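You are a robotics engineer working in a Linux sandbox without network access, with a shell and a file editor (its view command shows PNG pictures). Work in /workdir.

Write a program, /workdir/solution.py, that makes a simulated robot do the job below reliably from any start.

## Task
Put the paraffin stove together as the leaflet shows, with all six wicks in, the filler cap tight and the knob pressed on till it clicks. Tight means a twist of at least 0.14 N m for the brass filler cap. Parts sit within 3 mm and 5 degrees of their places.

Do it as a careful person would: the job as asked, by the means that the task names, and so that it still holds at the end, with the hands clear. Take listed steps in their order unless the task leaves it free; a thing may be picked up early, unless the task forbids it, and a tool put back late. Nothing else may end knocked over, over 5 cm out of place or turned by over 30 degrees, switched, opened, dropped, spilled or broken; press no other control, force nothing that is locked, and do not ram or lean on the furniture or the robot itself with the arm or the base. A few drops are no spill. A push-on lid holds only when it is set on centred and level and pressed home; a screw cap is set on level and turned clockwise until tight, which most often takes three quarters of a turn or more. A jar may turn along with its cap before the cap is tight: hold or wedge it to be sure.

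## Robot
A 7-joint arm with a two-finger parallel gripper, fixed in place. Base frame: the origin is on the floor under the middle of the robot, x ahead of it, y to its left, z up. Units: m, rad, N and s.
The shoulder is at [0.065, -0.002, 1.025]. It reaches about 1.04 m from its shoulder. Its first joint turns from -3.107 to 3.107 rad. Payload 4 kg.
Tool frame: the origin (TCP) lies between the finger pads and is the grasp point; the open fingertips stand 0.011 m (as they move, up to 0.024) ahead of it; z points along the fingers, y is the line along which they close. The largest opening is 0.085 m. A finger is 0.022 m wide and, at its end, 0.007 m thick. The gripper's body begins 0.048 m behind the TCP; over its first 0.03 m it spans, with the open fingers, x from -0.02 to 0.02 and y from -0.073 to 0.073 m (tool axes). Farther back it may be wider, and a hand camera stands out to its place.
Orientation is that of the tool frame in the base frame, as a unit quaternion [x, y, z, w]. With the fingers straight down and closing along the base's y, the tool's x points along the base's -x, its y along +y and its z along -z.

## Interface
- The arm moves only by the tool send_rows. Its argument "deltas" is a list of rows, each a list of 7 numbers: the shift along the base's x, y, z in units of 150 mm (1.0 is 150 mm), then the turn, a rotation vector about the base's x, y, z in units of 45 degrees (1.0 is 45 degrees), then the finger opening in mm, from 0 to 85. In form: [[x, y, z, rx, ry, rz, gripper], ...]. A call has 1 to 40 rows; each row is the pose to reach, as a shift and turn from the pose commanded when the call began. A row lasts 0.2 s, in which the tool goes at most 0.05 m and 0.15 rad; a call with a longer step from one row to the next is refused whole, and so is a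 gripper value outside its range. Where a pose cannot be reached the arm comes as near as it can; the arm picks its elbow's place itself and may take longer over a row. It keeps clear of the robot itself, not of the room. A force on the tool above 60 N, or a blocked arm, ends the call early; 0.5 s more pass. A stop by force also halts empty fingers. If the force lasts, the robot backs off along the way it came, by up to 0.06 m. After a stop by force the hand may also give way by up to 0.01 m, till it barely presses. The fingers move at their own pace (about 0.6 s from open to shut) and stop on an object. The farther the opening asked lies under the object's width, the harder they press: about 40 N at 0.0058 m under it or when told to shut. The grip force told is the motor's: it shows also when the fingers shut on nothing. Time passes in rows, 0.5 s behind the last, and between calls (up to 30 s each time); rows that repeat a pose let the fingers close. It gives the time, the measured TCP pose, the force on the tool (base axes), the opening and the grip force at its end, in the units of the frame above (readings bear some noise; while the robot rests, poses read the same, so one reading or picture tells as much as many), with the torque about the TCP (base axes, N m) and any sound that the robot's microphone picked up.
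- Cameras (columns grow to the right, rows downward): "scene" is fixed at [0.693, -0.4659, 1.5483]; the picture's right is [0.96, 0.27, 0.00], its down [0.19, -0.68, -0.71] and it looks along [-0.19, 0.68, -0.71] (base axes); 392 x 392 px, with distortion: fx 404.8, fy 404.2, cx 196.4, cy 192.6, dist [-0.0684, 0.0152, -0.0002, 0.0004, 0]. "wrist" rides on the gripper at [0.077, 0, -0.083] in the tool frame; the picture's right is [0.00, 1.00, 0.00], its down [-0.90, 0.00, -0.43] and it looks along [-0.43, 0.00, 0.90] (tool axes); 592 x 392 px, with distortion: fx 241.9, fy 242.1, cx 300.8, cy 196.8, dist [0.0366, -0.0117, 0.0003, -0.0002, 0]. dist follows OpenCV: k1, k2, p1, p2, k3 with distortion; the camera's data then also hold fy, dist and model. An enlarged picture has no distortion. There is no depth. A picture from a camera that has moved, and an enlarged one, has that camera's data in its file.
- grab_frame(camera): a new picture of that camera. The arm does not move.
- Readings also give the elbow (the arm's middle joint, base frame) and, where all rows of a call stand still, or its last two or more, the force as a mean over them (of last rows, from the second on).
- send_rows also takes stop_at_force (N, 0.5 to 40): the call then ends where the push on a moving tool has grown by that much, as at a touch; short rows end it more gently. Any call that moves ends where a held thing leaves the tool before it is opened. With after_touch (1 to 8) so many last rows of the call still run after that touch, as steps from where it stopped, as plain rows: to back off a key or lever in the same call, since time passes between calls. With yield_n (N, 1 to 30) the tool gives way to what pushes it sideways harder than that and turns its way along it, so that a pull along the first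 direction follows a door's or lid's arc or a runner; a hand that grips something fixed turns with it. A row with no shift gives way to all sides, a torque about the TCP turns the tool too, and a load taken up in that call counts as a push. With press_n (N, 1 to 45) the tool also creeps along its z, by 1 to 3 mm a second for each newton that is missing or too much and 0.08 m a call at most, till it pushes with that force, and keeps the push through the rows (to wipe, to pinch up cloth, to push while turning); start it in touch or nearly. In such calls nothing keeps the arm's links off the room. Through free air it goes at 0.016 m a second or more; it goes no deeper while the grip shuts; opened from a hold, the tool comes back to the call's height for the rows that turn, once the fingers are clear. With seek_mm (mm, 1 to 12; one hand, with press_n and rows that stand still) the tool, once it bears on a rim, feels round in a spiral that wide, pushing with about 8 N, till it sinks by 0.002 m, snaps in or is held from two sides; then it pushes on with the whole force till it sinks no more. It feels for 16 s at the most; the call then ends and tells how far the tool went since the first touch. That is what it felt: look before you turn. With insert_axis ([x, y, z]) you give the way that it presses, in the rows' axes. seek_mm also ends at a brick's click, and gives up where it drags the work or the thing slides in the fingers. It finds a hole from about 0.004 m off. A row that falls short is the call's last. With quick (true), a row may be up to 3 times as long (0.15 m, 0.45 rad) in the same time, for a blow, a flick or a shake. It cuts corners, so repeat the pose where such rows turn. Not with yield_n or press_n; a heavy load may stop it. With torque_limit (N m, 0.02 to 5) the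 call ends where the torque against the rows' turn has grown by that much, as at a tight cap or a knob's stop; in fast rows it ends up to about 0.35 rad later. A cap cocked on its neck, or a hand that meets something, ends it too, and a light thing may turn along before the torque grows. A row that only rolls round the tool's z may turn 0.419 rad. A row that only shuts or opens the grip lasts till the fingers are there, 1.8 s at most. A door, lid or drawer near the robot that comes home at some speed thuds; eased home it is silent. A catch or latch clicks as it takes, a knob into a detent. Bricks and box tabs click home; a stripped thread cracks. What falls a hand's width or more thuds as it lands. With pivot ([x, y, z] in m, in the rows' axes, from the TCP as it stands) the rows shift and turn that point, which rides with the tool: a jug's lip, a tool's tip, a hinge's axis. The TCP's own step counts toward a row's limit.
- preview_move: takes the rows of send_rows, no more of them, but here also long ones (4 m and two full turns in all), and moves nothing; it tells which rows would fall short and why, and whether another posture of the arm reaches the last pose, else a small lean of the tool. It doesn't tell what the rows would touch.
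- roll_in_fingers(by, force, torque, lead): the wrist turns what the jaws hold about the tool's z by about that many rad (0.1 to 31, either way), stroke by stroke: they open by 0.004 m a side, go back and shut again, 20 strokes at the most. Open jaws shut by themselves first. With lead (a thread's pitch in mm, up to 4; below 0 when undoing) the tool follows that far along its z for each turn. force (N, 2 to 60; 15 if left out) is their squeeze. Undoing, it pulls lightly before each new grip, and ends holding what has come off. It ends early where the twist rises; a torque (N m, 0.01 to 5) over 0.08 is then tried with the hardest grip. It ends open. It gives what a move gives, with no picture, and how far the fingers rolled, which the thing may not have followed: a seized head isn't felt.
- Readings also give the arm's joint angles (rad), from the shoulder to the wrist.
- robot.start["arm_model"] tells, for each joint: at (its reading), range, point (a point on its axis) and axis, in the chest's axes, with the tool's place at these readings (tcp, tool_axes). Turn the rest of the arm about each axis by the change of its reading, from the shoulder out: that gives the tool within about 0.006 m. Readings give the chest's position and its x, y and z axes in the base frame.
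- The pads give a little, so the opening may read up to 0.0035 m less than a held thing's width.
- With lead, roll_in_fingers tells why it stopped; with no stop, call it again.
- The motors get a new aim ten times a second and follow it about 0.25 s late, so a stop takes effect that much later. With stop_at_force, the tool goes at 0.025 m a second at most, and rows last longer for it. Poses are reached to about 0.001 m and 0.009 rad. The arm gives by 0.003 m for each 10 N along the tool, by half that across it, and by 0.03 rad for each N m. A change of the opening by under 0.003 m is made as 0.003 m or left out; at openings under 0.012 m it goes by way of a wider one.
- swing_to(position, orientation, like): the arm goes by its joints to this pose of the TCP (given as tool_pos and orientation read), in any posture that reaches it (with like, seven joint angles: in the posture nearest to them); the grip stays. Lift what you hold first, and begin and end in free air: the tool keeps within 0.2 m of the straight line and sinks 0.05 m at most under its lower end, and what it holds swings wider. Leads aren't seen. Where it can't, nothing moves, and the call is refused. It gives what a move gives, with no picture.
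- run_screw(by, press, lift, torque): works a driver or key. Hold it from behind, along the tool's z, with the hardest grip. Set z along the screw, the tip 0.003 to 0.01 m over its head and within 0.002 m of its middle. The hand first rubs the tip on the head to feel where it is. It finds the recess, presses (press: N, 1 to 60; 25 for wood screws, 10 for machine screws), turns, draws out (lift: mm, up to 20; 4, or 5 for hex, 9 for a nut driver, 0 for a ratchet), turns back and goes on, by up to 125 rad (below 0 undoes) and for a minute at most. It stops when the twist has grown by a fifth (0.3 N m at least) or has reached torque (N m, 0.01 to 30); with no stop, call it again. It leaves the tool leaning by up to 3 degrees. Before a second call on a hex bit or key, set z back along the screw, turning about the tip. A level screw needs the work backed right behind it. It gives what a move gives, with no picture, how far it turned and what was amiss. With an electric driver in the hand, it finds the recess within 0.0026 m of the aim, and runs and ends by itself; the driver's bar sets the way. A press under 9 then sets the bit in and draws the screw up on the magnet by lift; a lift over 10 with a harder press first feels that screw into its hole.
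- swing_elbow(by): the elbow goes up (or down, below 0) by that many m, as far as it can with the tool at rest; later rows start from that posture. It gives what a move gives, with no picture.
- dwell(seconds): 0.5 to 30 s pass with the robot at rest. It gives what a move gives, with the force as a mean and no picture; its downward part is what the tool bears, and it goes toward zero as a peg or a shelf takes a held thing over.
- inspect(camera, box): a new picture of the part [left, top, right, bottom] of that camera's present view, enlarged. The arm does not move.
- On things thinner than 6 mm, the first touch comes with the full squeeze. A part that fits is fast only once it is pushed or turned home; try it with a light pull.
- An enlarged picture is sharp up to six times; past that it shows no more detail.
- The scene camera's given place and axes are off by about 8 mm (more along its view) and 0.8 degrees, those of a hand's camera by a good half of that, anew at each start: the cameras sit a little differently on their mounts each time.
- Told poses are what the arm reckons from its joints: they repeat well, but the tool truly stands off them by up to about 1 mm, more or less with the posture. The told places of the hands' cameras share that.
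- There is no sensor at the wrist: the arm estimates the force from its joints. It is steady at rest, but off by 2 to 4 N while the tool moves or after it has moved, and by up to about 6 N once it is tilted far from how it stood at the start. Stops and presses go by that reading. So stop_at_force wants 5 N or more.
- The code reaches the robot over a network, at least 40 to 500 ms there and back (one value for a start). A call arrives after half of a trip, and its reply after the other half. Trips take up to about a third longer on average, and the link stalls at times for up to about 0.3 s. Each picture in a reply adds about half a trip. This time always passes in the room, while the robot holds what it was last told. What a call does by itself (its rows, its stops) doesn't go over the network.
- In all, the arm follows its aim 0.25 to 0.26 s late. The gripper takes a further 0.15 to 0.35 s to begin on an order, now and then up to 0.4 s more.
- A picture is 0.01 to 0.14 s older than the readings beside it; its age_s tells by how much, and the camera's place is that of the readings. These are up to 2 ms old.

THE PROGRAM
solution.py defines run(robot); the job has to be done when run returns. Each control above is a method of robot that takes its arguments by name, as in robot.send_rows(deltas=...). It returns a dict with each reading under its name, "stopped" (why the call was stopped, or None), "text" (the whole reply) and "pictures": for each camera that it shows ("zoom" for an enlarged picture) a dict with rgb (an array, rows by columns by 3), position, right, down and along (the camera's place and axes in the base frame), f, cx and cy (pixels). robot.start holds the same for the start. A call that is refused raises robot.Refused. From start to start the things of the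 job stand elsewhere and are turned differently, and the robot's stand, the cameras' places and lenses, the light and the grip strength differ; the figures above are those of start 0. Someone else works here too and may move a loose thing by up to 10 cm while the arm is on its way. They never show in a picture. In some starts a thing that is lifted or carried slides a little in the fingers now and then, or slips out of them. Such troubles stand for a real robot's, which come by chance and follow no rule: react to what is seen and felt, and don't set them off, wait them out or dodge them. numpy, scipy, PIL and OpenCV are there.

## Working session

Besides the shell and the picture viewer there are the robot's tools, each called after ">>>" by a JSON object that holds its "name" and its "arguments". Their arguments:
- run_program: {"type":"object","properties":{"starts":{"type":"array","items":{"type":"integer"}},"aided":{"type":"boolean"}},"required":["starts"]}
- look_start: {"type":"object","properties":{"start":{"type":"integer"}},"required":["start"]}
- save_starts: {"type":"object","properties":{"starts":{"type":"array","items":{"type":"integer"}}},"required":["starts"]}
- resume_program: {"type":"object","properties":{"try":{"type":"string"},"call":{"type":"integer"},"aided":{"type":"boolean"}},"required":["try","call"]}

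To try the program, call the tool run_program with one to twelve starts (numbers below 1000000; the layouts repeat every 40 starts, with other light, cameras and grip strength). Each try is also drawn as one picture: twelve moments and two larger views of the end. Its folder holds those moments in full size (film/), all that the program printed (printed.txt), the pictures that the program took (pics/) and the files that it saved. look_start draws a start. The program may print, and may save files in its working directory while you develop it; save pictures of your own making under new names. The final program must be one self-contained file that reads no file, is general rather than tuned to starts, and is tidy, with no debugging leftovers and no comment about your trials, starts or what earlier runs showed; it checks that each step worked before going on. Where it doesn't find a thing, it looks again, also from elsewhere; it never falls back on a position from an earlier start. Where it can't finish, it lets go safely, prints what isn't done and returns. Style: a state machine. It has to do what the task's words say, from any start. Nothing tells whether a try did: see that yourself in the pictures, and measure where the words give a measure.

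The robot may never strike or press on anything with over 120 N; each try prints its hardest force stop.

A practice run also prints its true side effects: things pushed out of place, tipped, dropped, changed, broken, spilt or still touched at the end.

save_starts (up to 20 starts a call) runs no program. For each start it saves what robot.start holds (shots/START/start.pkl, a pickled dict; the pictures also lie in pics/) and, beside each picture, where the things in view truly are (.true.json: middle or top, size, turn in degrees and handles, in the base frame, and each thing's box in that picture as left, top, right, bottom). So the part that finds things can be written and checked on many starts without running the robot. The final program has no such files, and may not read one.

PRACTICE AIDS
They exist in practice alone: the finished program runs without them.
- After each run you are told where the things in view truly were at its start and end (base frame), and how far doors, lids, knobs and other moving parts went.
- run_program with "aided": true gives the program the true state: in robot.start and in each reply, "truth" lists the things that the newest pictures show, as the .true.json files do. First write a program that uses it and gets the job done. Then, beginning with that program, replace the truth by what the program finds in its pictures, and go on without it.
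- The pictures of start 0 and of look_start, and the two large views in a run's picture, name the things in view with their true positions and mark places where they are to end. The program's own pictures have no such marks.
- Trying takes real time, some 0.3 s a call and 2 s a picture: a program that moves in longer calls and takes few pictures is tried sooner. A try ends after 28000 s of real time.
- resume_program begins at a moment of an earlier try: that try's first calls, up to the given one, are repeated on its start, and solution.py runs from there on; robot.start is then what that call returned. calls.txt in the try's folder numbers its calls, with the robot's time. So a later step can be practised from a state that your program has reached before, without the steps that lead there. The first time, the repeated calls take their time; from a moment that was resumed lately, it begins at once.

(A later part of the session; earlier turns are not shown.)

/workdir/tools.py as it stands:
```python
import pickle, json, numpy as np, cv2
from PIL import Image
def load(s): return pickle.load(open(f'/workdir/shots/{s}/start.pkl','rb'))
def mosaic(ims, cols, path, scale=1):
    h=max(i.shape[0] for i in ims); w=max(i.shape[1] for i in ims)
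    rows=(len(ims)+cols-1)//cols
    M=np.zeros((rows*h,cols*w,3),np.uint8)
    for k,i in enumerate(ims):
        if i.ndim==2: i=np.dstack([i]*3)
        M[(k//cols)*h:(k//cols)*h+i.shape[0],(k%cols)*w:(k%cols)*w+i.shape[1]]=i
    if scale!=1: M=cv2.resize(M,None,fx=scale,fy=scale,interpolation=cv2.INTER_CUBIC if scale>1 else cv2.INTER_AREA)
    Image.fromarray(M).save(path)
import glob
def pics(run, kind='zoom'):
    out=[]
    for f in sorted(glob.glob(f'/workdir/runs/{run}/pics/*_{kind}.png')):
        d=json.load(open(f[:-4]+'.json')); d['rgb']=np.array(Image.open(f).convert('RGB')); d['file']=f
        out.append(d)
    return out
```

```bash
cd /workdir && grep -n "outer sleeve" runs/025_start11/printed.txt | head -12 | cut -c1-200; sed -n "$(grep -n 'choose_part outer' runs/025_start11/printed.txt | head -1 | cut -d: -f1),+18p" runs/025_start11/printed.txt | cut -c1-260; cat src/f_room.py
```

```text
165:>> choose_part outer sleeve t=497 cpu=159 call=256
166:>> approach outer sleeve t=497 cpu=159 call=256
170:>> take_hold outer sleeve t=506 cpu=162 call=260
171:take_hold: the fingers did not close on the outer sleeve
172:>> recover outer sleeve t=511 cpu=162 call=263
173:>> search outer sleeve t=517 cpu=162 call=266
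176:      confirm v [117, 118, 119] LOCATE outer sleeve score 0.25 size 280 (322.6 647.8 75.3) tilt 90.0 dir 130 yaw 40.0 | T-e [ 284.3 -550.4  -40. ] tilt 0 yaw -45.0
177:      confirm v [120, 121, 122] LOCATE outer sleeve score 0.27 size 264 (303.5 691.8 65.1) tilt 99.9 dir -143 yaw -65.6 | T-e [ 308.  -547.1  -23.7] tilt 0 yaw -45.0
178:      confirm v [123, 124, 125] LOCATE outer sleeve score 0.25 size 296 (293.9 726.2 65.7) tilt 85.7 dir -45 yaw 40.2 | T-e [ 265.9 -577.1  -33.7] tilt 0 yaw -45.0
180:      confirm v [129, 130, 131] LOCATE outer sleeve score 0.21 size 299 (239.3 743.0 69.9) tilt 86.0 dir -47 yaw 41.0 | T-e [ 321.1 -593.3  -37.6] tilt 0 yaw -45.0
181:      confirm v [132, 133, 134] LOCATE outer sleeve score 0.25 size 251 (308.7 714.0 68.1) tilt 96.8 dir 134 yaw 50.3 | T-e [ 299.4 -614.9  -28.6] tilt 0 yaw -45.0
182:      confirm v [135, 136, 137] LOCATE outer sleeve score 0.17 size 360 (287.6 715.1 53.3) tilt 49.0 dir -56 yaw 15.1 | T-e [ 282.1 -569.   -41.4] tilt 0 yaw -45.0
>> choose_part outer sleeve t=497 cpu=159 call=256
>> approach outer sleeve t=497 cpu=159 call=256
      grip cost 1.51 (10, 1, 0, 0) rel -7 pitch 10 roll 0 crowd 0.0 open 14 (309.9 693.6 0.0) tilt 0.0 dir 0 yaw 0.0
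      measure_loose v [111] score 0.21 (311.8 698.6 0.0) tilt 0.0 dir 0 yaw 0.0 | T-e [ 272.7 -574.6   -0. ] tilt 0 yaw -45.0
      measure_loose v [112] score 0.26 (311.9 707.0 0.0) tilt 0.0 dir 0 yaw 0.0 | T-e [ 272.5 -583.    -0. ] tilt 0 yaw -45.0
>> take_hold outer sleeve t=506 cpu=162 call=260
take_hold: the fingers did not close on the outer sleeve
>> recover outer sleeve t=511 cpu=162 call=263
>> search outer sleeve t=517 cpu=162 call=266
      measure_stove v [113] scores 0.64 (558.2 338.2 0.0) tilt 0.0 dir 0 yaw -46.4 | T-e [ 2.  -1.4 -0. ] tilt 0 yaw -46.0
      locate v [114, 115, 116] candidates 4 cpu 206
      confirm v [117, 118, 119] LOCATE outer sleeve score 0.25 size 280 (322.6 647.8 75.3) tilt 90.0 dir 130 yaw 40.0 | T-e [ 284.3 -550.4  -40. ] tilt 0 yaw -45.0
      confirm v [120, 121, 122] LOCATE outer sleeve score 0.27 size 264 (303.5 691.8 65.1) tilt 99.9 dir -143 yaw -65.6 | T-e [ 308.  -547.1  -23.7] tilt 0 yaw -45.0
      confirm v [123, 124, 125] LOCATE outer sleeve score 0.25 size 296 (293.9 726.2 65.7) tilt 85.7 dir -45 yaw 40.2 | T-e [ 265.9 -577.1  -33.7] tilt 0 yaw -45.0
      locate v [126, 127, 128] candidates 3 cpu 249
      confirm v [129, 130, 131] LOCATE outer sleeve score 0.21 size 299 (239.3 743.0 69.9) tilt 86.0 dir -47 yaw 41.0 | T-e [ 321.1 -593.3  -37.6] tilt 0 yaw -45.0
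      confirm v [132, 133, 134] LOCATE outer sleeve score 0.25 size 251 (308.7 714.0 68.1) tilt 96.8 dir 134 yaw 50.3 | T-e [ 299.4 -614.9  -28.6] tilt 0 yaw -45.0
      confirm v [135, 136, 137] LOCATE outer sleeve score 0.17 size 360 (287.6 715.1 53.3) tilt 49.0 dir -56 yaw 15.1 | T-e [ 282.1 -569.   -41.4] tilt 0 yaw -45.0
      locate v [138, 139, 140] candidates 3 cpu 291


# ---------------------------------------------------------------- the room

class Thing:
    """Something on the table. Its pose is None while it is not known where it is."""

    def __init__(self, kind):
        self.kind, self.shape = kind, kind.shape
        self.pose = None
        self.last_seen = None   # where its middle was when it got lost
        self.base = None        # the tank or rack that it stands in
        self.step = None        # the step on whose seat it sits

    @property
    def rods(self):
        return place_rods(self.pose, self.shape.rods)

    @property
    def skin(self):
        return apply(self.pose, self.shape.skin)

    @property
    def middle(self):
        return apply(self.pose, self.shape.middle)

    def lose(self):
        if self.pose is not None:
            self.last_seen = self.middle
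        self.pose = self.base = self.step = None


class Ground:
    """Maps of the table with these things on it: how high they rise, and how far it is from bare table's border."""

    STEP = 2.5 * MM

    def __init__(self, room, things):
        self.table, self.corner = room.table, room.map_points[0, :2]
        free = cv2.resize(room.free.astype(np.uint8), None, fx=MAP_STEP / self.STEP, fy=MAP_STEP / self.STEP)
        self.heights = np.full(free.shape, room.table, np.float32)
        for thing in things:
            points = apply(thing.pose, thing.shape.surface(0.8 * self.STEP))
            np.maximum.at(self.heights, self._cells(points), points[:, 2])
        bare = (free > 0) & ~ndimage.binary_fill_holes(self.heights > room.table + MM)
        self.clearances = ndimage.distance_transform_edt(bare) * self.STEP
        self.on_table = free > 0

    def _cells(self, points):
        cells = np.clip((points[..., :2] - self.corner) / self.STEP + 0.5, 0, len(self.heights) - 1).astype(int)
        return cells[..., 0], cells[..., 1]

    def lifts(self, points, shifts=NO_SHIFT, heights=None):
        """For each level shift of these points: how far they have to rise to rest on the ground."""
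        heights, strides = self.heights if heights is None else heights, (len(self.heights), 1)
        cells, steps = np.transpose(self._cells(points)), np.round(shifts[:, :2] / self.STEP).astype(int)
        under = heights.take((cells @ strides)[:, None] + steps @ strides, mode="clip")
        return (under - points[:, 2:].astype(np.float32)).max(0, initial=-np.inf)

    @cached_property
    def props(self):
        """How high the ground rises at or just beside each place."""
        return cv2.dilate(self.heights, np.ones((5, 5)))

    def rests(self, underside, pose, shape, shifts, step):
        """Those of the level shifts of a shape at which it has support at both ends, each with the lift onto it."""
        middle = apply(pose, shape.middle)
        shifts = shifts[self.on_table[self._cells(middle + shifts)]]
        lifts = self.lifts(underside, shifts)
        ahead = (underside - middle) @ compass(bearing(axis(pose))) > 0
        for half in (underside[ahead], underside[~ahead]):
            held_up = self.lifts(half, shifts, self.props) > lifts - 2.5 * step
            shifts, lifts = shifts[held_up], lifts[held_up]
        return shifts + np.outer(lifts, UP)

    def clearance(self, points):
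        return self.clearances[self._cells(points)]

    def hazard(self, points):
        """How bad it would be if something fell at these places: least on bare table, most beside the table."""
        return np.exp(-self.clearance(points) / 0.03) + 4 * ~self.on_table[self._cells(points)]


MAP_STEP = 0.01


class Room:
    """What is known of the table and the things on it."""

    def __init__(self):
        self.table = 0.74       # the usual height, till it is measured
        self.tank, self.rack = Thing(TANK), Thing(RACK)
        self.parts = [Thing(step.kind) for step in STEPS]
        self.clutter = NO_RODS  # a fence round all that is not part of the job
        self.map_points = self.free = None

    def known(self, without=()):
        return [t for t in (self.tank, self.rack, *self.parts) if t.pose is not None and t not in without]

    def rods(self, without=()):
        return np.vstack([NO_RODS, *(thing.rods for thing in self.known(without))])

    def obstacles(self, without=()):
        return np.vstack([self.rods(without), self.clutter])

    def ground(self, without=()):
        return Ground(self, self.known(without))

    def relocate(self, thing, pose):
        """Gives a thing a new pose and takes along what stands in it."""
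        for part in self.parts:
            if part.base is thing:
                part.pose = pose @ inverse(thing.pose) @ part.pose
        thing.pose = pose

    def seated(self, kind=None):
        return [part for part in self.parts if part.step is not None and kind in (None, part.kind)]

    def loose(self, kind=None):
        return [part for part in self.parts if part.step is None and kind in (None, part.kind)]

    def open_steps(self, kind=None):
        taken = [part.step for part in self.seated()]
        return [step for step in STEPS if kind in (None, step.kind) and not any(step is other for other in taken)]

    def stove(self):
        """The shape of the tank with all that sits on it, less what lies in the dark at the foot of the chimney."""
        shape = Shape()
        for thing in (self.tank, *self.seated()):
            shape.include(thing.shape, inverse(self.tank.pose) @ thing.pose)
        if self.seated(CHIMNEY):
            shape.edges, shape.paints = (marks[(norm(marks[:, :2]) > 57.5 * MM) | (marks[:, 2] > 130 * MM)]
                                         for marks in (shape.edges, shape.paints))
        return shape

    def seat(self, step):
        """Where the step's part belongs. The pan support goes where the ring truly lies."""
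        seat = self.tank.pose @ frame(step.seat * MM)
        for ring in self.seated(RING) if step.kind is PAN else ():
            seat[:2, 3] = ring.pose[:2, 3]
        return seat

    def is_on_seat(self, pose, step):
        seat, symmetry = self.seat(step), step.kind.symmetry
        off = origin(pose) - origin(seat)
        off[2] -= np.clip(off[2], -step.sink * MM, 0)
        return (norm(off) < 2.6 * MM and tilt_of(pose) < 4 * DEG
                and (not symmetry or abs(wrap(yaw(pose) - yaw(seat), symmetry)) < 4 * DEG))

    def empty_holes(self):
        """The poses of things that would stand in the rack's empty holes."""
        holes = [] if self.rack.pose is None else rack_holes(self.rack.pose)
        return [hole for hole in holes if all(flat_distance(origin(hole), origin(part.pose)) > 0.015
                                              for part in self.parts if part.base is self.rack)]

    def nests_for(self, kind):
        """The poses of a part of this kind on each free seat and in each empty hole."""
        seats = [moved(self.seat(step), -UP * sunk * MM) for step in self.open_steps(kind) for sunk in {0, step.sink}]
        return seats + (self.empty_holes() if kind in (WICK, LEG) else [])

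    def has_space_for(self, thing, pose):
        """Whether a thing at this pose would keep out of the table and of all other things."""
        rods = self.rods(without=[thing, *(part for part in self.parts if part.base is thing)])
        points = apply(pose, thing.shape.surface(thing.shape.extent / 6))
        depths = np.minimum(rod_distances(points, rods).min(1), points[:, 2] - self.table)
        return np.percentile(depths, 10) > -2.5 * MM

    def map_clutter(self, views):
        """Fences off whatever else stands on the table, as high as the pictures allow it to be."""
        levels = np.arange(0, 0.31, 0.02)
        points = grid(0.7, MAP_STEP) + at_height(origin(self.tank.pose), self.table)
        square = (round(len(points) ** 0.5),) * 2
        rods = self.rods()
        columns = columns_over(rods)
        spans = norm(points[:, None, :2] - columns[:, :2])
        gaps = (spans - columns[:, 2]).min(1)
        seeds = points[(gaps > 0.012) & (gaps < 0.024)]
        empty, seen = np.zeros((len(levels), len(points)), bool), np.zeros(len(points), bool)
        for view in views:
            visible = seeds[view.unhidden(seeds, rods)]
            bare = view.region_of(visible[view.looks("grey", visible)])
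            red, _, blue = cv2.split(view.smooth)
            low = cv2.erode((red > 1.75 * blue + 5).astype(np.uint8), np.ones((3, 3))) > 0
            for k, level in enumerate(levels):
                pixels = view.project(points + UP * level)
                inside = np.nonzero(view.holds(pixels))[0]
                inside = inside[view.unhidden(points[inside] + UP * level, NO_RODS if k else rods)]
                across, down = pixels[inside].astype(int).T
                empty[k, inside] |= bare[down, across] | (low[down, across] & (k > 0))
                seen[inside] |= k == 0
        shadows = (spans - 1.25 * columns[:, 2]).min(1) < 0.022
        free = (empty[0] | shadows).reshape(square)
        taken = ndimage.binary_opening(seen.reshape(square) & ~free, np.ones((3, 3)))
        fence = np.nonzero((taken & ndimage.binary_dilation(free, iterations=3)).ravel())[0]
        toward_robot = points[fence] + np.linspace(0.03, 0.3, 28)[:, None, None] * unit(SHOULDER - points[fence])
        cells = np.clip((toward_robot - points[0])[..., :2] / MAP_STEP, 0, square[0] - 1).round().astype(int)
        fence = fence[empty[0].reshape(square)[cells[..., 0], cells[..., 1]].any(0)]
        heights = np.where(empty.any(0), levels[empty.argmax(0)], levels[-1])
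        self.clutter = np.array([[*points[k], *UP, heights[k], 0, MAP_STEP / 2] for k in fence]).reshape(-1, 9)
        bare = ndimage.binary_opening(empty[0].reshape(square), np.ones((2, 2))) | (gaps < 0).reshape(square)
        outline = cv2.convexHull(cv2.findNonZero(bare.astype(np.uint8)))
        within = cv2.fillConvexPoly(np.zeros(square, np.uint8), outline, 1) > 0
        self.map_points, self.free = points, ndimage.binary_closing(free, np.ones((3, 3))) & within


def rack_holes(pose):
    return [pose @ frame(hole * MM) for hole in RACK_HOLES]


# ---------------------------------------------------------------- ways through the room

def crowding(balls, rods, table):
    """A cost that grows as these balls come near the rods or the table, and steeply once they would touch."""
    rods = rods[norm(rods[:, :2] - balls[0, :2]) < 0.27 + rods[:, 8] + rods[:, 6] * norm(rods[:, 3:5])]
    over_table = np.where(balls[:, 3] > 6 * MM, balls[:, 2] - table, np.inf)
    gaps = (np.minimum(rod_distances(balls[:, :3], rods).min(1, initial=1), over_table) - balls[:, 3]) / MM
    wanted = 7 + balls[:, 3] / MM * 0.6
    return 3 * (np.maximum(1 - gaps / wanted, 0) ** 2).max() + np.clip(1 - gaps.min(), 0, 30)


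def lift_needed(balls, columns, floor, margin):
    """How far these balls have to rise to be over the floor, and to pass over the columns with this margin."""
    columns = columns[norm(columns[:, :2] - balls[0, :2]) < 0.35 + columns[:, 2]]
    aside = norm(balls[:, None, :2] - columns[:, :2]) - columns[:, 2]
    room = (balls[:, 3:] + margin) ** 2 - np.maximum(aside, 0) ** 2
    rise = columns[:, 3] + np.sqrt(np.maximum(room, 0)) - balls[:, 2:3]
    return max((floor + balls[:, 3] - balls[:, 2]).max(), rise[room > 0].max(initial=-np.inf))


def arch_over(heights, spacing):
    """Heights, at least those given, that rise once and sink once and are nowhere very steep."""
    apart = abs(np.subtract.outer(*[np.arange(len(heights))] * 2))
    raised = (heights - 1.5 * spacing * np.maximum(apart - 1, 0)).max(1)
    return np.minimum(np.maximum.accumulate(raised), np.maximum.accumulate(raised[::-1])[::-1])


def route(start, goal, balls, columns, table, spacing, ground=None):
    """Tool poses that lead from above the start, over everything, to above the goal.

    Given the ground, the way keeps the last ball, which stands for the load, over bare table where it can.
    """
    travel = (origin(goal) - origin(start))[:2]
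    length = max(norm(travel), 0.2 * turn_along(blend(start, goal, np.linspace(0, 1, 5))))
    shares = np.linspace(0, 1, int(length / spacing) + 2)
    straight = blend(start, goal, shares)
    aside = compass(bearing(travel) + np.pi / 2) * min(0.3 * norm(travel), 0.1)
    lowest = balls[place_balls(start, balls)[:, 2].argmin(), :3]
    choices = []
    for early, late in sorted(product(range(-2, 3), repeat=2), key=norm):
        bows = 3 * shares * (1 - shares) * (early * (1 - shares) + late * shares)
        poses = [moved(pose, aside * bow) for pose, bow in zip(straight, bows)]
        heights = np.array([pose[2, 3] + lift_needed(place_balls(pose, balls), columns, table + 0.035, 0.012)
                            for pose in poses])
        heights[[0, -1]] = np.maximum(heights[[0, -1]], (start[2, 3], goal[2, 3]))
        poses = [within_reach(moved(pose, UP * (z - pose[2, 3])), lowest)
                 for pose, z in zip(poses, arch_over(heights, spacing))]
        path = np.array([apply(pose, balls[-1, :3]) for pose in (start, *poses, goal)])
        hazard = ground.hazard(path[1:]) * (0.5 + 10 * (path[1:, 2] - table)) if ground else 0
        cost = (norm(np.diff(path, axis=0)) * (0.5 + hazard)).sum()
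        out_of_reach = sum(np.isinf(strain(pose)) for pose in poses[1:])
        choices.append((cost + out_of_reach, poses))
        if not ground and not out_of_reach and heights.max() < table + 0.38:
            break
    return min(choices, key=lambda choice: choice[0])[1]


def viewpoint(point, distance, heading, arm, room, slant=16 * DEG):
    """A tool pose from which the wrist camera looks down on a point, clear of the fingers, with about this heading."""
    sight_line = apply(frame(rotvec=(0, -12 * DEG, 0)), UP)
    rods, balls, choices = room.obstacles(), hand_balls(arm.opening), []
    for turn, pitch, extra in product(np.arange(-90, 91, 15) * DEG, np.arange(0, 51, 8) * DEG, (0, 0.06, 0.12)):
        tool = hand_down((0, 0, 0), heading + turn, pitch)
        tool = moved(tool, point - apply(tool, origin(arm.camera_in_tool) + sight_line * (distance + extra)))
        choices.append((strain(tool) + 1.5 * abs(turn) + 3 * abs(pitch - slant) + 12 * extra, tool))
    cost, tool = cheapest(choices, lambda pose: 3 * crowding(place_balls(pose, balls + (0, 0, 0, 0.02)), rods, 0))
    if np.isinf(cost):
        raise Trouble("there is no place to look from")
    return tool


def cheapest(choices, surcharge, bound=np.inf):
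    """Of these pairs of a cost and a choice, the one that is cheapest with its surcharge, if it is under the bound."""
    best = (bound, None)
    for cost, choice in sorted(choices, key=lambda pair: pair[0]):
        if cost >= best[0]:
            break
        best = min(best, (cost + surcharge(choice), choice), key=lambda pair: pair[0])
    return best


# ---------------------------------------------------------------- how to grip a part, and where to take it

OPEN_BY, RELEASE_BY = 14 * MM, 9 * MM   # how much wider than a part the jaws are on the way to it, and on leaving it
STEEPEST = 56 * DEG                     # between the fingers and the vertical

# held: the part's pose in the tool's frame once the jaws are shut. Grips of one family hold the part alike.
Grip = namedtuple("Grip", "tool held width opening family")
Setting = namedtuple("Setting", "tool on_seat")


def turns_by(period):
    return np.arange(0, 2 * np.pi - 1e-6, period or 15 * DEG)


def resting(shape, rotvec):
    """The shape, turned, with its middle over the origin and its lowest point level with it."""
    pose = frame(rotvec=rotvec) @ frame(-shape.middle)
    return moved(pose, -UP * apply(pose, shape.skin)[:, 2].min())


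def finger_corners(width, spare):
    """Points at the fingertips, in the tool's frame, while the jaws close on this width from so much wider."""
    return np.array([(x, side * (width / 2 + gap), fingertip(width)) for x in (-0.011, 0, 0.011) for side in (-1, 1)
                     for gap in (2 * MM, spare / 2, spare / 2 + 6 * MM)])


class Planner:
    """Finds how to take a part to its seat or, failing that, to a place from where it can be taken there."""

    def __init__(self, room, part, step, failed, detours):
        self.room, self.part, self.kind, self.failed, self.detours = room, part, part.kind, failed, detours
        self.rods, self.ground = room.obstacles(without=[part]), room.ground(without=[part])
        lifts = range(0, step.drop + 1, 7) if step else []
        self.seats = [(0.05 * lift, moved(room.seat(step), UP * lift * MM)) for lift in lifts]

    def crowding(self, tool, opening):
        """How crowded the hand is at a pose and on the way by which it comes there."""
        balls = hand_balls(opening)
        balls = place_balls(tool, np.vstack([balls, balls[::2] - (0, 0, 0.03, 0)]))
        return crowding(balls, self.rods, self.room.table)

    def awkwardness(self, tool):
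        """What a pose costs the arm, and more if one like it has gone wrong."""
        alike = [other for other in self.failed
                 if norm(origin(other) - origin(tool)) < 0.04 and turn_along([tool, other]) < 0.5]
        return strain(tool) + min(strain(drawn_back(tool, 0.04)), 3) + 2 * len(alike)

    def hands_on(self, pose, hold, leans):
        """For each way to take a hold from above: its lean and turn, the tool's pose, and the part's in the tool."""
        if not self.kind.symmetry and tilt_of(pose) > 3 * DEG:
            pose = pose @ spin(bearing(pose[2]))
        contact = np.multiply(hold.contact, MM)
        slew = turned(np.eye(4), np.multiply(hold.slew, DEG), contact)
        for lean in leans:
            if hold.leans[0] <= abs(lean) <= hold.leans[1]:
                own = frame(contact, (hold.roll * DEG, 0, 0)) @ hand_down((0, 0, 0), 0, lean * DEG)
                own = own @ frame(UP * (GRIP_DEPTH - fingertip(hold.width * MM)))
                for turn in turns_by(self.kind.grip_turn):
                    tool = pose @ spin(turn) @ slew @ own
                    if -tool[2, 2] > np.cos(STEEPEST):
                        yield lean, turn, tool, inverse(spin(turn) @ own)

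    def grips(self, pose, leans=range(-175, 181, 5), spares=(OPEN_BY, OPEN_BY / 2)):
        """Ways to grip the part at a pose, each with what it costs in itself."""
        kind = self.kind
        for (number, hold), spare in product(enumerate(kind.holds), spares):
            width = hold.width * MM
            corners = finger_corners(width, spare)
            for lean, turn, tool, held in self.hands_on(pose, hold, leans):
                lift = max(self.ground.lifts(apply(tool, corners))[0] + np.clip(width / 8, MM, 2.5 * MM), 0)
                if lift < (6 + 6.5 * np.sin(tilt_of(tool))) * MM:
                    cost = hold.cost + 3 * (spare < OPEN_BY) + 0.02 * abs(lean - kind.lean / DEG)
                    cost += 0.1 * lift / MM + 3 * abs(tool[2, 1]) * (lift > 0)
                    family = (lean, number, turn if kind.symmetry else 0, round(lift / 0.004))
                    grip = Grip(moved(tool, UP * lift), moved(held, -tool[2, :3] * lift), width, width + spare, family)
                    yield cost + self.awkwardness(grip.tool), grip

    def free_spots(self, count):
        """Places on bare table near the part and in easy reach, each with a cost."""
        points = self.room.map_points
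        costs = (40 * np.maximum(self.kind.shape.extent + 0.06 - self.ground.clearance(points), 0)
                 + norm((points - self.part.middle)[:, :2])
                 + 15 * np.maximum(abs(norm((points - SHOULDER)[:, :2]) - 0.54) - 0.08, 0))
        for _ in range(count):
            spot = points[costs.argmin()]
            yield costs.min(), spot
            costs[norm(points - spot) < 0.07] = np.inf

    @cached_property
    def resting_places(self):
        """Poses on bare table, each with a cost that includes that of a grip which takes the part on from there."""
        shape, best = self.kind.shape, []
        for tilt in self.kind.tilts[self.kind is LEG:]:
            places = []
            for (cost, spot), turn in product(self.free_spots(14), turns_by(30 * DEG) if tilt == 90 else [0.0]):
                pose = moved(resting(shape, compass(turn) * tilt * DEG), spot)
                if self.ground.clearance(apply(pose, shape.skin)).min() > 0.012:
                    grips = list(self.grips(pose, [tilt - 45] if tilt else [0, 15], [OPEN_BY]))
                    cost += cheapest(grips, lambda grip: 1.5 * self.crowding(grip.tool, grip.opening), 12)[0]
                    places.append((cost + {0: 4, 90: 7, 180: 22}[tilt] + 3 * self.detours, pose))
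            best += sorted(places, key=lambda place: place[0])[:30 if tilt == 90 else 3]
        return best

    def setting_among(self, goals, held, width, on_seat, bound):
        best, corners = (bound, None), finger_corners(width, RELEASE_BY)
        for cost, pose in sorted(goals, key=lambda goal: goal[0]):
            if cost < best[0]:
                tools = [pose @ spin(turn) @ inverse(held) for turn in turns_by(self.kind.symmetry)]
                tools = [tool for tool in tools if apply(tool, corners)[:, 2].min() > self.room.table - 1.5 * MM]
                choices = [(cost + self.awkwardness(tool) + on_seat * 0.15 * max(-pitch_of(tool) / DEG - 5, 0),
                            Setting(tool, on_seat)) for tool in tools if -tool[2, 2] > np.cos(STEEPEST)]
                found = cheapest(choices, lambda setting: self.crowding(setting.tool, width + RELEASE_BY), best[0])
                best = found if found[1] else best
        return best

    def best_setting(self, held, width, bound=np.inf, aside=False):
        """The cost of setting down a part that is held so, and how to do it; on bare table if it is to go aside."""
        direct = self.setting_among([] if aside else self.seats, held, width, True, bound)
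        detour = self.setting_among(self.resting_places if direct[0] > 4 else [], held, width, False, direct[0])
        return detour if detour[1] else direct

    def best_grip(self):
        """The cost of the best grip with what follows from it, and the grip."""
        settings = {}

        def surcharge(grip):
            cost = self.crowding(grip.tool, grip.opening)
            if cost < 10 and grip.family not in settings:
                settings[grip.family] = self.best_setting(grip.held, grip.width, 40)[0]
            return 1.5 * cost + settings[grip.family] if cost < 10 else np.inf

        poses = [self.part.pose] + [self.kind.shape.flipped(self.part.pose)] * self.kind.reversible
        return cheapest([choice for pose in poses for choice in self.grips(pose)], surcharge, 40)

    def shoves(self):
        """Pairs of tool poses between which the shut fingers push the part toward more room, each with a cost."""
        points, corners = apply(self.part.pose, self.kind.shape.surface(4 * MM)), finger_corners(0, 0)
        rods = self.rods[rod_distances(self.part.middle, self.rods) < self.kind.shape.extent + 0.08]

        def gaps(shift):
            return rod_distances(points + shift, rods).min(1, initial=0.03)

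        for ahead, length in product(circle(24), (0.015, 0.035)):
            if min(gaps(ahead * length * share).min() for share in (0.3, 0.6, 1)) < min(gaps(0).min(), 0) - 2 * MM:
                continue
            gain = gaps(ahead * length).mean() - gaps(0).mean()
            cost = self.ground.hazard(self.part.middle + ahead * (length + 0.02)) - 400 * gain
            struck = points[abs((points - self.part.middle) @ np.cross(UP, ahead)) < 7 * MM]
            rear = self.part.middle + ahead * ((struck - self.part.middle) @ ahead).min()
            for heading, lean in product(turns_by(90 * DEG) + bearing(ahead), grid(15 * DEG, 15 * DEG)):
                tool = frame(rear, lean) @ hand_down((0, 0, 0), heading) @ frame(-UP * fingertip(0))
                tips = apply(tool, corners)
                back = ahead * ((rear - tips) @ ahead).min()
                shifts = np.linspace(back - ahead * 5 * MM, back + ahead * length, 8)
                lift = max(self.ground.lifts(tips, shifts).max(), points[:, 2].min() - tips[:, 2].min()) + 2 * MM
                if rear[2] + lift < struck[:, 2].max() - 3 * MM:
                    tools = [moved(tool, shift + UP * lift) for shift in shifts[[0, -1]]]
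                    yield cost + 3 * norm(lean) + self.awkwardness(tools[0]), tools

    def best_shove(self):
        return cheapest(self.shoves(), lambda tools: max(self.crowding(tool, 0) for tool in tools), 12)[1]
```

```bash
cd /workdir; ls *.py; cat dev.py; head -40 runs/025_start11/printed.txt | cut -c1-200
```

```text
an.py
dev.py
prof.py
show.py
slips.py
solution.py
st.py
sub.py
t1.py
t10.py
t11.py
t12.py
t13.py
t14.py
t15.py
t16.py
t17.py
t18.py
t19.py
t2.py
t20.py
t21.py
t22.py
t23.py
t24.py
t25.py
t26.py
t27.py
t28.py
t29.py
t3.py
t30.py
t31.py
t32.py
t33.py
t34.py
t35.py
t36.py
t37.py
t38.py
t4.py
t5.py
t6.py
t7.py
t8.py
t9.py
tools.py
import sys,glob,time; sys.path.insert(0,'/workdir')
for f in sorted(glob.glob('/workdir/src/*.py')): exec(compile(open(f).read(),f,'exec'))
from tools import *
np.set_printoptions(precision=2,suppress=True,linewidth=170)
def mkview(d,mount):
    T=np.eye(4); T[:3,:3]=d['R']; T[:3,3]=d['p']
    return View(d,mount,T,d['w'])
def draw(v,items,s=1,blockers=NO_RODS,im=None):
    if im is None: im=cv2.resize(v.rgb,None,fx=s,fy=s,interpolation=cv2.INTER_CUBIC)
    for shape,pose in items:
        local=v.edges_of(shape,pose,blockers).local
        for u in v.pixels(local):
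            if abs(u).max()<5000: cv2.circle(im,tuple(int(a) for a in np.round((u+.5)*s-.5)),1,(255,0,255),-1)
    return im
>> find_tank knob t=0 cpu=0 call=0
>> survey knob t=35 cpu=6 call=16
>> choose_part knob t=87 cpu=102 call=35
>> approach knob t=87 cpu=102 call=35
      grip cost 2.22 (40, 0, 0, 1) rel -68 pitch 40 roll 0 crowd 0.0 open 14 (753.7 -92.5 0.0) tilt 0.0 dir 0 yaw 0.0
      measure_loose v [19] score 0.74 (753.9 -93.1 -0.0) tilt 0.0 dir 0 yaw 0.0 
      measure_loose v [20] score 0.73 (754.0 -94.0 0.0) tilt 0.0 dir 0 yaw 0.0 
>> take_hold knob t=100 cpu=105 call=39
>> carry knob t=106 cpu=105 call=42
      setting cost 0.57 seat rel -60 pitch 40 roll -0 (640.6 317.7 89.4) tilt 0.0 dir -95 yaw 45.3
      measure_held v [21] 0.62/11 0.68/12 0.72/21  change [ 0.1 -0.1  0. ] 0.2deg w 27.5 
>> line_up knob t=116 cpu=107 call=46
      measure_held v [22] 0.58/11 0.62/13 0.60/15  change [-0.1  0.1  0. ] 0.5deg w 27.5 
      measure_stove v [23, 24] scores 0.47 (559.8 339.2 0.0) tilt 0.0 dir 0 yaw -44.6 | T-e [ 1.4 -1.4 -0. ] tilt 0 yaw -45.0
      measure_held v [25] 0.64/13 0.63/9 0.69/21  change [-0.  0.  0.] 0.3deg w 27.5 
      measure_stove v [26, 27] scores 0.39 (559.8 339.1 0.0) tilt 0.0 dir 0 yaw -44.8 | T-e [ 1.5 -1.3 -0. ] tilt 0 yaw -45.0
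>> lower knob t=120 cpu=109 call=53
   !! stopped in row 6: TOUCH | None | F [ 0.3 -0.6  4.1] w 27.5 tcp [632.2 322.4 856.3] q [ 0.9  0.9  0.2  1.3  0.7  0.9 -1.8] []
>> let_go knob t=124 cpu=109 call=54
      measure_seated v [28] 0.72/27 0.74/29 score 0.72 off [ 0.2 -0.2  0. ] tilt 0.1 yaw 0.0 
>> press_knob knob t=127 cpu=109 call=57
   !! stopped in row 4: TOUCH | None | F [-1.6 -1.2  4.5] w 0.0 tcp [640.6 318.2 870.9] q [ 0.4  1.  -0.2  0.8  0.2  1.4 -0.9] []
   !!  | snap | F [ 1.   2.6 35.3] w 0.0 tcp [641.6 317.6 869.6] q [ 0.4  1.  -0.2  0.8  0.2  1.3 -0.9] []
>> choose_part filler cap t=144 cpu=109 call=69
>> approach filler cap t=144 cpu=109 call=69
      grip cost 0.21 (10, 0, 0, 0) rel 2 pitch 10 roll 0 crowd 0.0 open 14 (724.5 -28.5 0.0) tilt 0.0 dir 0 yaw 0.0
      measure_loose v [29] score 0.70 (725.4 -28.8 -0.0) tilt 0.0 dir 0 yaw 0.0 | T-e [ 1.  -2.2 -0.5] tilt 0 yaw 42.0
      measure_loose v [30] score 0.69 (725.4 -28.7 -0.0) tilt 0.0 dir 0 yaw 0.0 | T-e [ 1.1 -2.3 -0.5] tilt 0 yaw 42.0
>> take_hold filler cap t=150 cpu=110 call=73
>> carry filler cap t=156 cpu=110 call=76
      setting cost 0.02 seat rel -2 pitch 10 roll -0 (500.6 279.4 92.0) tilt 0.0 dir 178 yaw 30.2
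      measure_held v [31] 0.66/20 0.63/19 0.69/21  change [-0.4  0.4  0. ] 1.3deg w 31.6 | T-e [ 0.9 -1.4  0.4] tilt 0 yaw 59.0
>> line_up filler cap t=167 cpu=112 call=81
      measure_held v [32] 0.59/18 0.66/19 0.53/16  change [ 0.4  0.6 -0. ] 0.4deg w 31.6 | T-e [ 1.6 -0.7  0.3] tilt 0 yaw 72.0
      measure_stove v [33, 34] scores 0.83 (558.4 338.6 0.0) tilt 0.0 dir 0 yaw -44.9 | T-e [ 1.8 -1.9 -0. ] tilt 0 yaw -45.0
      measure_held v [35] 0.65/20 0.71/21 0.72/22  change [ 0.2  0.5 -0. ] 0.6deg w 31.6 | T-e [ 1.7 -0.8 -0.3] tilt 0 yaw 72.0
      measure_stove v [36, 37] scores 0.82 (558.7 338.6 0.0) tilt 0.0 dir 0 yaw -44.9 | T-e [ 1.5 -1.8 -0. ] tilt 0 yaw -45.0
>> lower filler cap t=171 cpu=114 call=88
   !! stopped in row 5: TOUCH | None | F [-0.3  3.   4.3] w 31.6 tcp [496.7 277.6 859.3] q [ 0.4  0.6 -0.3  1.7  0.3  0.6 -0.3] []
>> let_go filler cap t=174 cpu=114 call=89
```

```bash
cd /workdir && cat src/d_view.py
```

```text
# ---------------------------------------------------------------- pictures

def fingertip(width):
    """How far the fingertips stand ahead of the TCP at this opening."""
    return np.sqrt(0.0575 ** 2 - (width / 2 - 0.0057) ** 2) - 0.033


def finger_boxes(width):
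    """Boxes in the tool frame round what the wrist camera sees of the hand."""
    tip, half = fingertip(width), width / 2
    links = [[[-0.014, max(half - 0.008, 0.003), -0.1], [0.014, half + out * MM, tip - back * MM]]
             for out, back in ((16, 38), (33, 44), (40, 51), (47, 59), (56, 66))]
    one_side = np.array([
        [[-0.012, half - 0.0005, tip - 0.040], [0.012, half + 0.008, tip + 0.001]],
        [[-0.008, half, tip - 0.040], [0.008, half + 0.015, tip - 0.004]],
        [[-0.030, 0.0, -0.1], [0.030, 0.04, -0.066]], *links])
    return np.vstack([one_side, one_side * [1, -1, 1]])


def between_pads(points, width):
    """Which of these points in the tool frame lie between the finger pads."""
    return (abs(points - UP * (fingertip(width) - 0.019)) < (0.011, width / 2 + 0.002, 0.018)).all(-1)


# Points on edges in a shape's frame and in the camera's, with their normals in the picture, their cues, and how much
# of their length shows.
Edges = namedtuple("Edges", "points local normals cues weights")


class Mount:
    """Where a camera truly sits, seen from where the robot tells that it sits."""

    def __init__(self):
        self.offset = np.eye(4)


class View:
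    """A picture, with its camera and the hand that shows in it."""

    def __init__(self, picture, mount, tool=None, width=None):
        self.rgb = picture["rgb"]
        self.focal, self.centre = picture["f"], np.array([picture["cx"], picture["cy"]])
        self.size = np.array(self.rgb.shape[1::-1])
        self.told = frame(picture["position"])
        u, _, vt = np.linalg.svd(np.transpose([picture["right"], picture["down"], picture["along"]]))
        self.told[:3, :3] = u @ vt
        self.mount, self.tool, self.width = mount, tool, width
        self._layers = {}

    @property
    def camera(self):
        return self.told @ self.mount.offset

    @cached_property
    def smooth(self):
        return cv2.GaussianBlur(self.rgb.astype(np.float32), (0, 0), 1.1)

    @cached_property
    def _edges(self):
        """The picture's edge pixels, and the direction across each in units of a bin."""
        tone = np.sqrt(self.smooth + 10) * 250
        dx, dy = cv2.Sobel(tone, -1, 1, 0), cv2.Sobel(tone, -1, 0, 1)
        xx, xy, yy = (dx * dx).sum(2), (dx * dy).sum(2), (dy * dy).sum(2)
        strength = np.sqrt(xx + yy)
        across = np.arctan2(2 * xy, xx - yy) / 2
        floor = np.clip(np.percentile(strength, 25), 30, 150)
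        slope = [np.clip(strength * part(across), -32000, 32000).astype(np.int16) for part in (np.cos, np.sin)]
        return cv2.Canny(*slope, 2.5 * floor, 5 * floor, L2gradient=True) > 0, across * EDGE_BINS / np.pi

    def region_of(self, seeds):
        """The smooth patches of the picture in which these points lie."""
        tone = np.log(cv2.GaussianBlur(self.smooth, (0, 0), 0.8) + 25)
        slope = norm(np.dstack([cv2.Sobel(tone, -1, 1, 0), cv2.Sobel(tone, -1, 0, 1)])) / 8
        smooth = cv2.erode((slope < 0.035).astype(np.uint8), np.ones((3, 3)))
        labels = cv2.connectedComponents(smooth, connectivity=4)[1]
        pixels = self.project(seeds)
        columns, rows = pixels[self.holds(pixels)].astype(int).T
        votes = np.bincount(labels[rows, columns], minlength=labels.max() + 1)
        votes[0] = 0
        return cv2.dilate((votes >= 4)[labels].astype(np.uint8), np.ones((5, 5))) > 0

    def layer(self, index):
        """Each pixel's distance from the nearest edge of one direction, or from the nearest pixel of one colour."""
        if index not in self._layers:
            if index < EDGE_BINS:
                edges, across = self._edges
                marked = edges & (abs(wrap(across - index, EDGE_BINS)) < 0.85)
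            else:
                marked = list(COLOURS.values())[index - EDGE_BINS](*cv2.split(self.smooth))
            self._layers[index] = np.minimum(cv2.distanceTransform((~marked).astype(np.uint8), cv2.DIST_L2, 3), 999)
        return self._layers[index]

    def pixels(self, local):
        """Where points given in the camera's frame fall in the picture."""
        return local[..., :2] / np.maximum(local[..., 2:], 1e-3) * self.focal + self.centre

    def project(self, points):
        return self.pixels(apply(inverse(self.camera), points))

    def holds(self, pixels, margin=2):
        return ((pixels >= margin) & (pixels < self.size - 1 - margin)).all(-1)

    def looks(self, colour, points):
        """Which of these points show in that colour."""
        pixels = self.project(points)
        columns, rows = np.clip(pixels, 0, self.size - 1).astype(int).T
        return self.holds(pixels) & COLOURS[colour](*self.smooth[rows, columns].T)

    def on_plane(self, pixels, z):
        """The points at height z that these pixels show."""
        rays = np.c_[(pixels - self.centre) / self.focal, np.ones(len(pixels))] @ self.camera[:3, :3].T
        return origin(self.camera) + rays * (z - self.camera[2, 3]) / np.minimum(rays[:, 2:], -1e-3)

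    def unhidden(self, points, rods):
        """Which points neither the hand nor one of these solids hides."""
        eye = origin(self.camera)
        hidden = behind_rods(points, eye, rods)
        if self.tool is not None:
            to_tool = inverse(self.tool)
            hidden |= behind_boxes(apply(to_tool, points), apply(to_tool, eye), finger_boxes(self.width))
        return ~hidden

    def edges_of(self, shape, pose, blockers):
        """The edges of a shape that are not hidden."""
        eye = apply(inverse(pose), origin(self.camera))
        edges = shape.edges_from(eye)
        edges = edges[~behind_rods(edges[:, 0:3] + shape.dark * (edges[:, 0:3] - eye), eye, shape.rods)]
        edges = edges[self.unhidden(apply(pose, edges[:, 0:3]), blockers)]
        to_camera = inverse(self.camera) @ pose
        local = apply(to_camera, edges[:, 0:3])
        sight_plane = np.cross(unit(local), edges[:, 3:6] @ to_camera[:3, :3].T)
        sight_plane *= np.sign((sight_plane * (edges[:, 6:9] @ to_camera[:3, :3].T)).sum(1) + 1e-12)[:, None]
        return Edges(edges[:, 0:3], local, unit(sight_plane[:, :2]), edges[:, 9:12], norm(sight_plane))

    def paints_of(self, shape, pose, blockers):
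        """The colour marks of a shape that are neither hidden nor in the fingers' shade: their points and layers."""
        paints = np.vstack([shape.paints, shape.halos_from(apply(inverse(pose), origin(self.camera)))])
        seen = self.unhidden(apply(pose, paints[:, :3]), np.vstack([place_rods(pose, shape.rods), blockers]))
        seen &= ~between_pads(apply(inverse(self.tool) @ pose, paints[:, :3]), min(self.width, 0.012))
        return paints[seen, :3], paints[seen, 3].astype(int)

    def agreement(self, points, layers, weights, poses, tolerance):
        """For each pose of these marks: the weight of those that agree with the picture, and of those in it."""
        hits, counts = np.zeros(len(poses)), np.zeros(len(poses))
        to_camera = np.tensordot(inverse(self.camera)[:3], poses.T, (1, 1)).astype(np.float32)
        points, weights = np.c_[points, np.ones(len(points))].astype(np.float32), weights.astype(np.float32)
        for index in np.unique(layers):
            (x, y, z), weight = points[layers == index] @ to_camera, weights[layers == index]
            scale = np.float32(self.focal) / np.maximum(z, 1e-3)
            u, v = x * scale + np.float32(self.centre[0]), y * scale + np.float32(self.centre[1])
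            distance = cv2.remap(self.layer(index), u, v, cv2.INTER_NEAREST, borderValue=-1)
            limit = np.float32(tolerance) * scale * (1 if index < EDGE_BINS else 0.5) + 1.2
            inside = distance >= 0
            hits += weight @ (np.maximum(1 - (distance / limit) ** 2, 0) * inside)
            counts += weight @ inside
        return np.array([hits, counts])

    def find_edges(self, pixels, normals, cues, reach):
        """Looks along each normal, up to reach pixels either way, for an edge: its offset, and a weight."""
        steps = np.arange(-np.ceil(reach) - 1, np.ceil(reach) + 1.1, 0.5)
        line = (pixels[:, None] + steps[:, None] * normals[:, None]).astype(np.float32)
        colours = cv2.remap(self.smooth, line[..., 0], line[..., 1], cv2.INTER_LINEAR)
        fall = (colours[:, :-4] - colours[:, 4:]) / 2
        strength = np.where(cues.any(1)[:, None], (fall * cues[:, None]).sum(2), norm(fall) * 0.8)
        before, here, after = strength[:, :-2], strength[:, 1:-1], strength[:, 2:]
        steps = steps[3:-3]
        peaks = (here >= before) & (here > after) & (here > 1.2)
        merit = np.sqrt(np.maximum(here, 0)) * peaks * np.exp(-0.7 * (steps / reach) ** 2)
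        best = np.arange(len(pixels)), merit.argmax(1)
        bend = np.minimum(before[best] - 2 * here[best] + after[best], -1e-6)
        offsets = steps[best[1]] + 0.25 * (before[best] - after[best]) / bend * peaks[best]
        inside = self.holds(line[:, 0]) & self.holds(line[:, -1])
        return offsets, peaks[best] * inside * np.minimum(here[best] / 5, 1)


# ---------------------------------------------------------------- finding shapes in pictures

NO_RODS = np.zeros((0, 9))
NO_SHIFT = np.zeros((1, 3))
CELL = 0.09
PLAY_UNITS = np.repeat([MM, DEG], 3)
SCATTER = np.vstack([np.zeros(6), np.random.default_rng(0).uniform(-1, 1, (6000, 6))])


class Match(namedtuple("Match", "score size pose")):
    """A pose of a shape, the share of its edges and colours that the pictures confirm, and how much of it shows."""

    @property
    def merit(self):
        return (self.score - 0.1) * self.size

    def beats(self, other):
        """Whether it explains the pictures clearly better than a match that is likelier in itself."""
        return self.merit > 1.2 * other.merit + 5 and self.score > other.score + 0.15


NO_MATCH = Match(0, 0, None)


def best_of(matches):
    return max(matches, key=lambda found: found.merit, default=NO_MATCH)


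def clearest(matches):
    return max(matches, key=lambda found: found.score, default=NO_MATCH)


def match_among(views, shape, pose, trials, tolerance, blockers):
    """The best of these trial poses, which all lie near a pose."""
    edge, paint = np.zeros((2, len(trials))), np.zeros((2, len(trials)))
    middles = trials[:, :3, :3] @ shape.middle + trials[:, :3, 3]
    box = np.array(list(product(*zip(middles.min(0) - shape.extent, middles.max(0) + shape.extent))))
    for view in views:
        corners = view.project(box)
        if (corners.max(0) < 0).any() or (corners.min(0) > view.size).any():
            continue
        edges = view.edges_of(shape, pose, blockers)
        bins = np.round(np.arctan2(*edges.normals.T[::-1]) * EDGE_BINS / np.pi).astype(int) % EDGE_BINS
        edge += view.agreement(edges.points, bins, edges.weights, trials, tolerance)
        points, layers = view.paints_of(shape, pose, blockers)
        paint += view.agreement(points, layers, np.ones(len(layers)), trials, tolerance)
    few = 0.06 * (len(shape.edges) + 2 * len(shape.sides))
    scores = edge[0] / (edge[1] + few) * (paint[0] + 1) / (paint[1] + 1.5)
    best = scores.argmax()
    return Match(scores[best], edge[1, best], trials[best])


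def match(views, shape, pose, shifts=NO_SHIFT, tolerance=0.7 * MM, blockers=NO_RODS):
    """Tries a shape at each shift from a pose and gives the best."""
    trials = np.tile(pose, (len(shifts), 1, 1))
    trials[:, :3, 3] += shifts
    return match_among(views, shape, pose, trials, tolerance, blockers)


def best_match(views, shape, poses, shifts=NO_SHIFT, tolerance=0.7 * MM, blockers=NO_RODS):
    return best_of(match(views, shape, pose, shifts, tolerance, blockers) for pose in poses)


def hunt(views, shape, pose, spans, pivot, blockers=NO_RODS):
    """Closes in on a pose that is off by up to three shifts (mm) and three turns (degrees) in the frame pivot."""
    spans, on_pivot = spans * PLAY_UNITS, inverse(pivot) @ pose
    levers = np.r_[1, 1, 1, norm(np.cross(np.eye(3)[:, None], apply(on_pivot, shape.skin))).max(1)]
    sizes = MM * 1.15 ** np.arange(30)
    while True:
        counts = np.maximum(2 * spans * levers / sizes[:, None], 1).prod(1)
        size = sizes[np.argmax(counts < len(SCATTER) / 2)]
        offsets = SCATTER[:int(4 * counts[0]) + 20] * spans
        trials = frames(offsets[:, :3], offsets[:, 3:])
        found = match_among(views, shape, pivot @ on_pivot, pivot @ trials @ on_pivot, max(0.8 * size, MM), blockers)
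        if size == sizes[0]:
            return found
        on_pivot = inverse(pivot) @ found.pose
        spans = np.minimum(spans, np.maximum(spans / 2, size / levers)) * 0.9


def sight(view, shape, pose, reach, blockers):
    """Pairs a shape's edge points with edges in a picture, each given as a plane through the camera."""
    edges = view.edges_of(shape, pose, blockers)
    points, local, normals, cues, weights = (part[view.holds(view.pixels(edges.local))] for part in edges)
    if not len(points):
        return view, points, local, weights
    pixels, pixel_size = view.pixels(local), np.median(local[:, 2]) / view.focal
    offsets, strengths = view.find_edges(pixels, normals, cues, max(reach / pixel_size, 1.5))
    rays = (pixels + offsets[:, None] * normals - view.centre) / view.focal
    planes = unit(np.c_[normals, -(normals * rays).sum(1)])
    return view, points, planes, weights * strengths / (0.4 * MM + pixel_size) ** 2


def fit(views, shape, pose, play, pivot=None, blockers=NO_RODS, reaches=(1.5, 1, 0.6, 0.5), apparent=None):
    """Moves a shape till its edges lie on those in the pictures.

    play tells how far the pose may be off: three shifts (mm) and three turns (degrees) in the frame pivot.
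    reaches tell how far (mm) edges are looked for in each round. Given the pose at which the shape appears in each
    single view, the camera's mount is fitted too.
    """
    pivot = pose if pivot is None else pivot
    mount = views[0].mount
    play = np.r_[play, (4, 4, 8, 0.6, 0.6, 0.6) if apparent else np.zeros(6)] * np.tile(PLAY_UNITS, 2)
    change = np.r_[np.zeros(6), origin(mount.offset), rotvec_of(mount.offset)]
    fitted = pose
    for number, reach in enumerate(np.multiply(reaches, MM)):
        apart = apparent and number == 0
        sights = [sight(view, shape, apparent[k] if apart else fitted, reach, blockers) for k, view in enumerate(views)]
        for softness in (30, 10, 3, 1, 1, 1) if apart else (1, 1, 1, 1):
            matrix, vector = np.eye(12), -change / np.maximum(play, 1e-9) * (play > 0)
            for view, points, planes, weights in sights:
                to_camera = inverse(view.camera)
                local = apply(to_camera @ fitted, points)
                errors = (local * planes).sum(1)
                pivot_planes = planes @ (to_camera @ pivot)[:3, :3]
                levers = apply(inverse(pivot) @ fitted, points) - change[:3]
                slopes = play * np.c_[pivot_planes, np.cross(levers, pivot_planes), -planes, -np.cross(local, planes)]
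                weighted = slopes.T * (weights / (1 + (3 * errors / reach / softness) ** 2))
                matrix, vector = matrix + weighted @ slopes, vector - weighted @ errors
            change += play * np.linalg.solve(matrix, vector)
            fitted = pivot @ frame(change[0:3], change[3:6]) @ inverse(pivot) @ pose
            if apparent:
                mount.offset = frame(change[6:9], change[9:12])
    return match(views, shape, fitted, blockers=blockers)


def scan(views, shape, stances, cells, step, count, ground=None, blockers=NO_RODS):
    """Tries a shape in each stance all over these cells, resting on the ground. Gives the best matches that differ."""
    found, best, square = [], [], grid(CELL / 2, step)
    for stance in stances:
        underside = shape.underside(stance, 1.6 * step) if ground else None
        for cell in cells:
            pose = moved(stance, cell)
            shifts = ground.rests(underside + cell, pose, shape, square, step) if ground else square
            if len(shifts):
                usual = shifts.mean(0)
                found.append(match(views, shape, moved(pose, usual), shifts - usual, step * 0.7, blockers))
    for candidate in sorted(found, key=lambda other: -other.merit):
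        if len(best) < count and all(shape.apart(candidate.pose, other.pose) > 5 * step for other in best):
            best.append(candidate)
    return best


def settle(views, shape, pose, reach, turn=0.0, blockers=NO_RODS):
    """Fits a thing that rests as in this pose, but may stand up to reach away and be turned up to turn."""
    step = max(reach / 12, 0.8 * MM)
    poses = [turned(pose, UP * angle, apply(pose, shape.middle)) for angle in np.arange(-turn, turn + 1e-6, 2 * DEG)]
    rough = best_match(views, shape, poses, grid(reach, step), max(step, 1.2 * MM), blockers).pose
    play = (3, 3, 0.3, 0, 0, 2 if turn else 0)
    stayed, shifted = (fit(views, shape, start, play, frame(apply(start, shape.middle)), blockers)
                       for start in (pose, rough))
    return stayed if stayed.score > shifted.score - 0.02 else shifted


def polish(views, shape, pose, step, spins, blockers):
    """Fits a thing in all its freedoms, from a pose that is off by a step or two and by any of these spins."""
    cube = np.array(list(product((-1, -0.5, 0, 0.5, 1), repeat=3)))
    pose = best_match(views, shape, [pose @ spin(angle) for angle in spins], cube * step, step * 0.7, blockers).pose
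    for size in (step, 0.6 * step, 0.35 * step):
        turns = grid(1, 1) * size / shape.extent * 1.3
        poses = [pose @ turned(np.eye(4), turn, shape.middle) for turn in turns]
        pose = best_match(views, shape, poses, cube * size * 1.5, max(size * 0.7, MM), blockers).pose
    play = (2, 2, 2, 4, 4, 3 if len(spins) > 1 else 0)
    return fit(views, shape, pose, play, pose @ frame(shape.middle), blockers)
```

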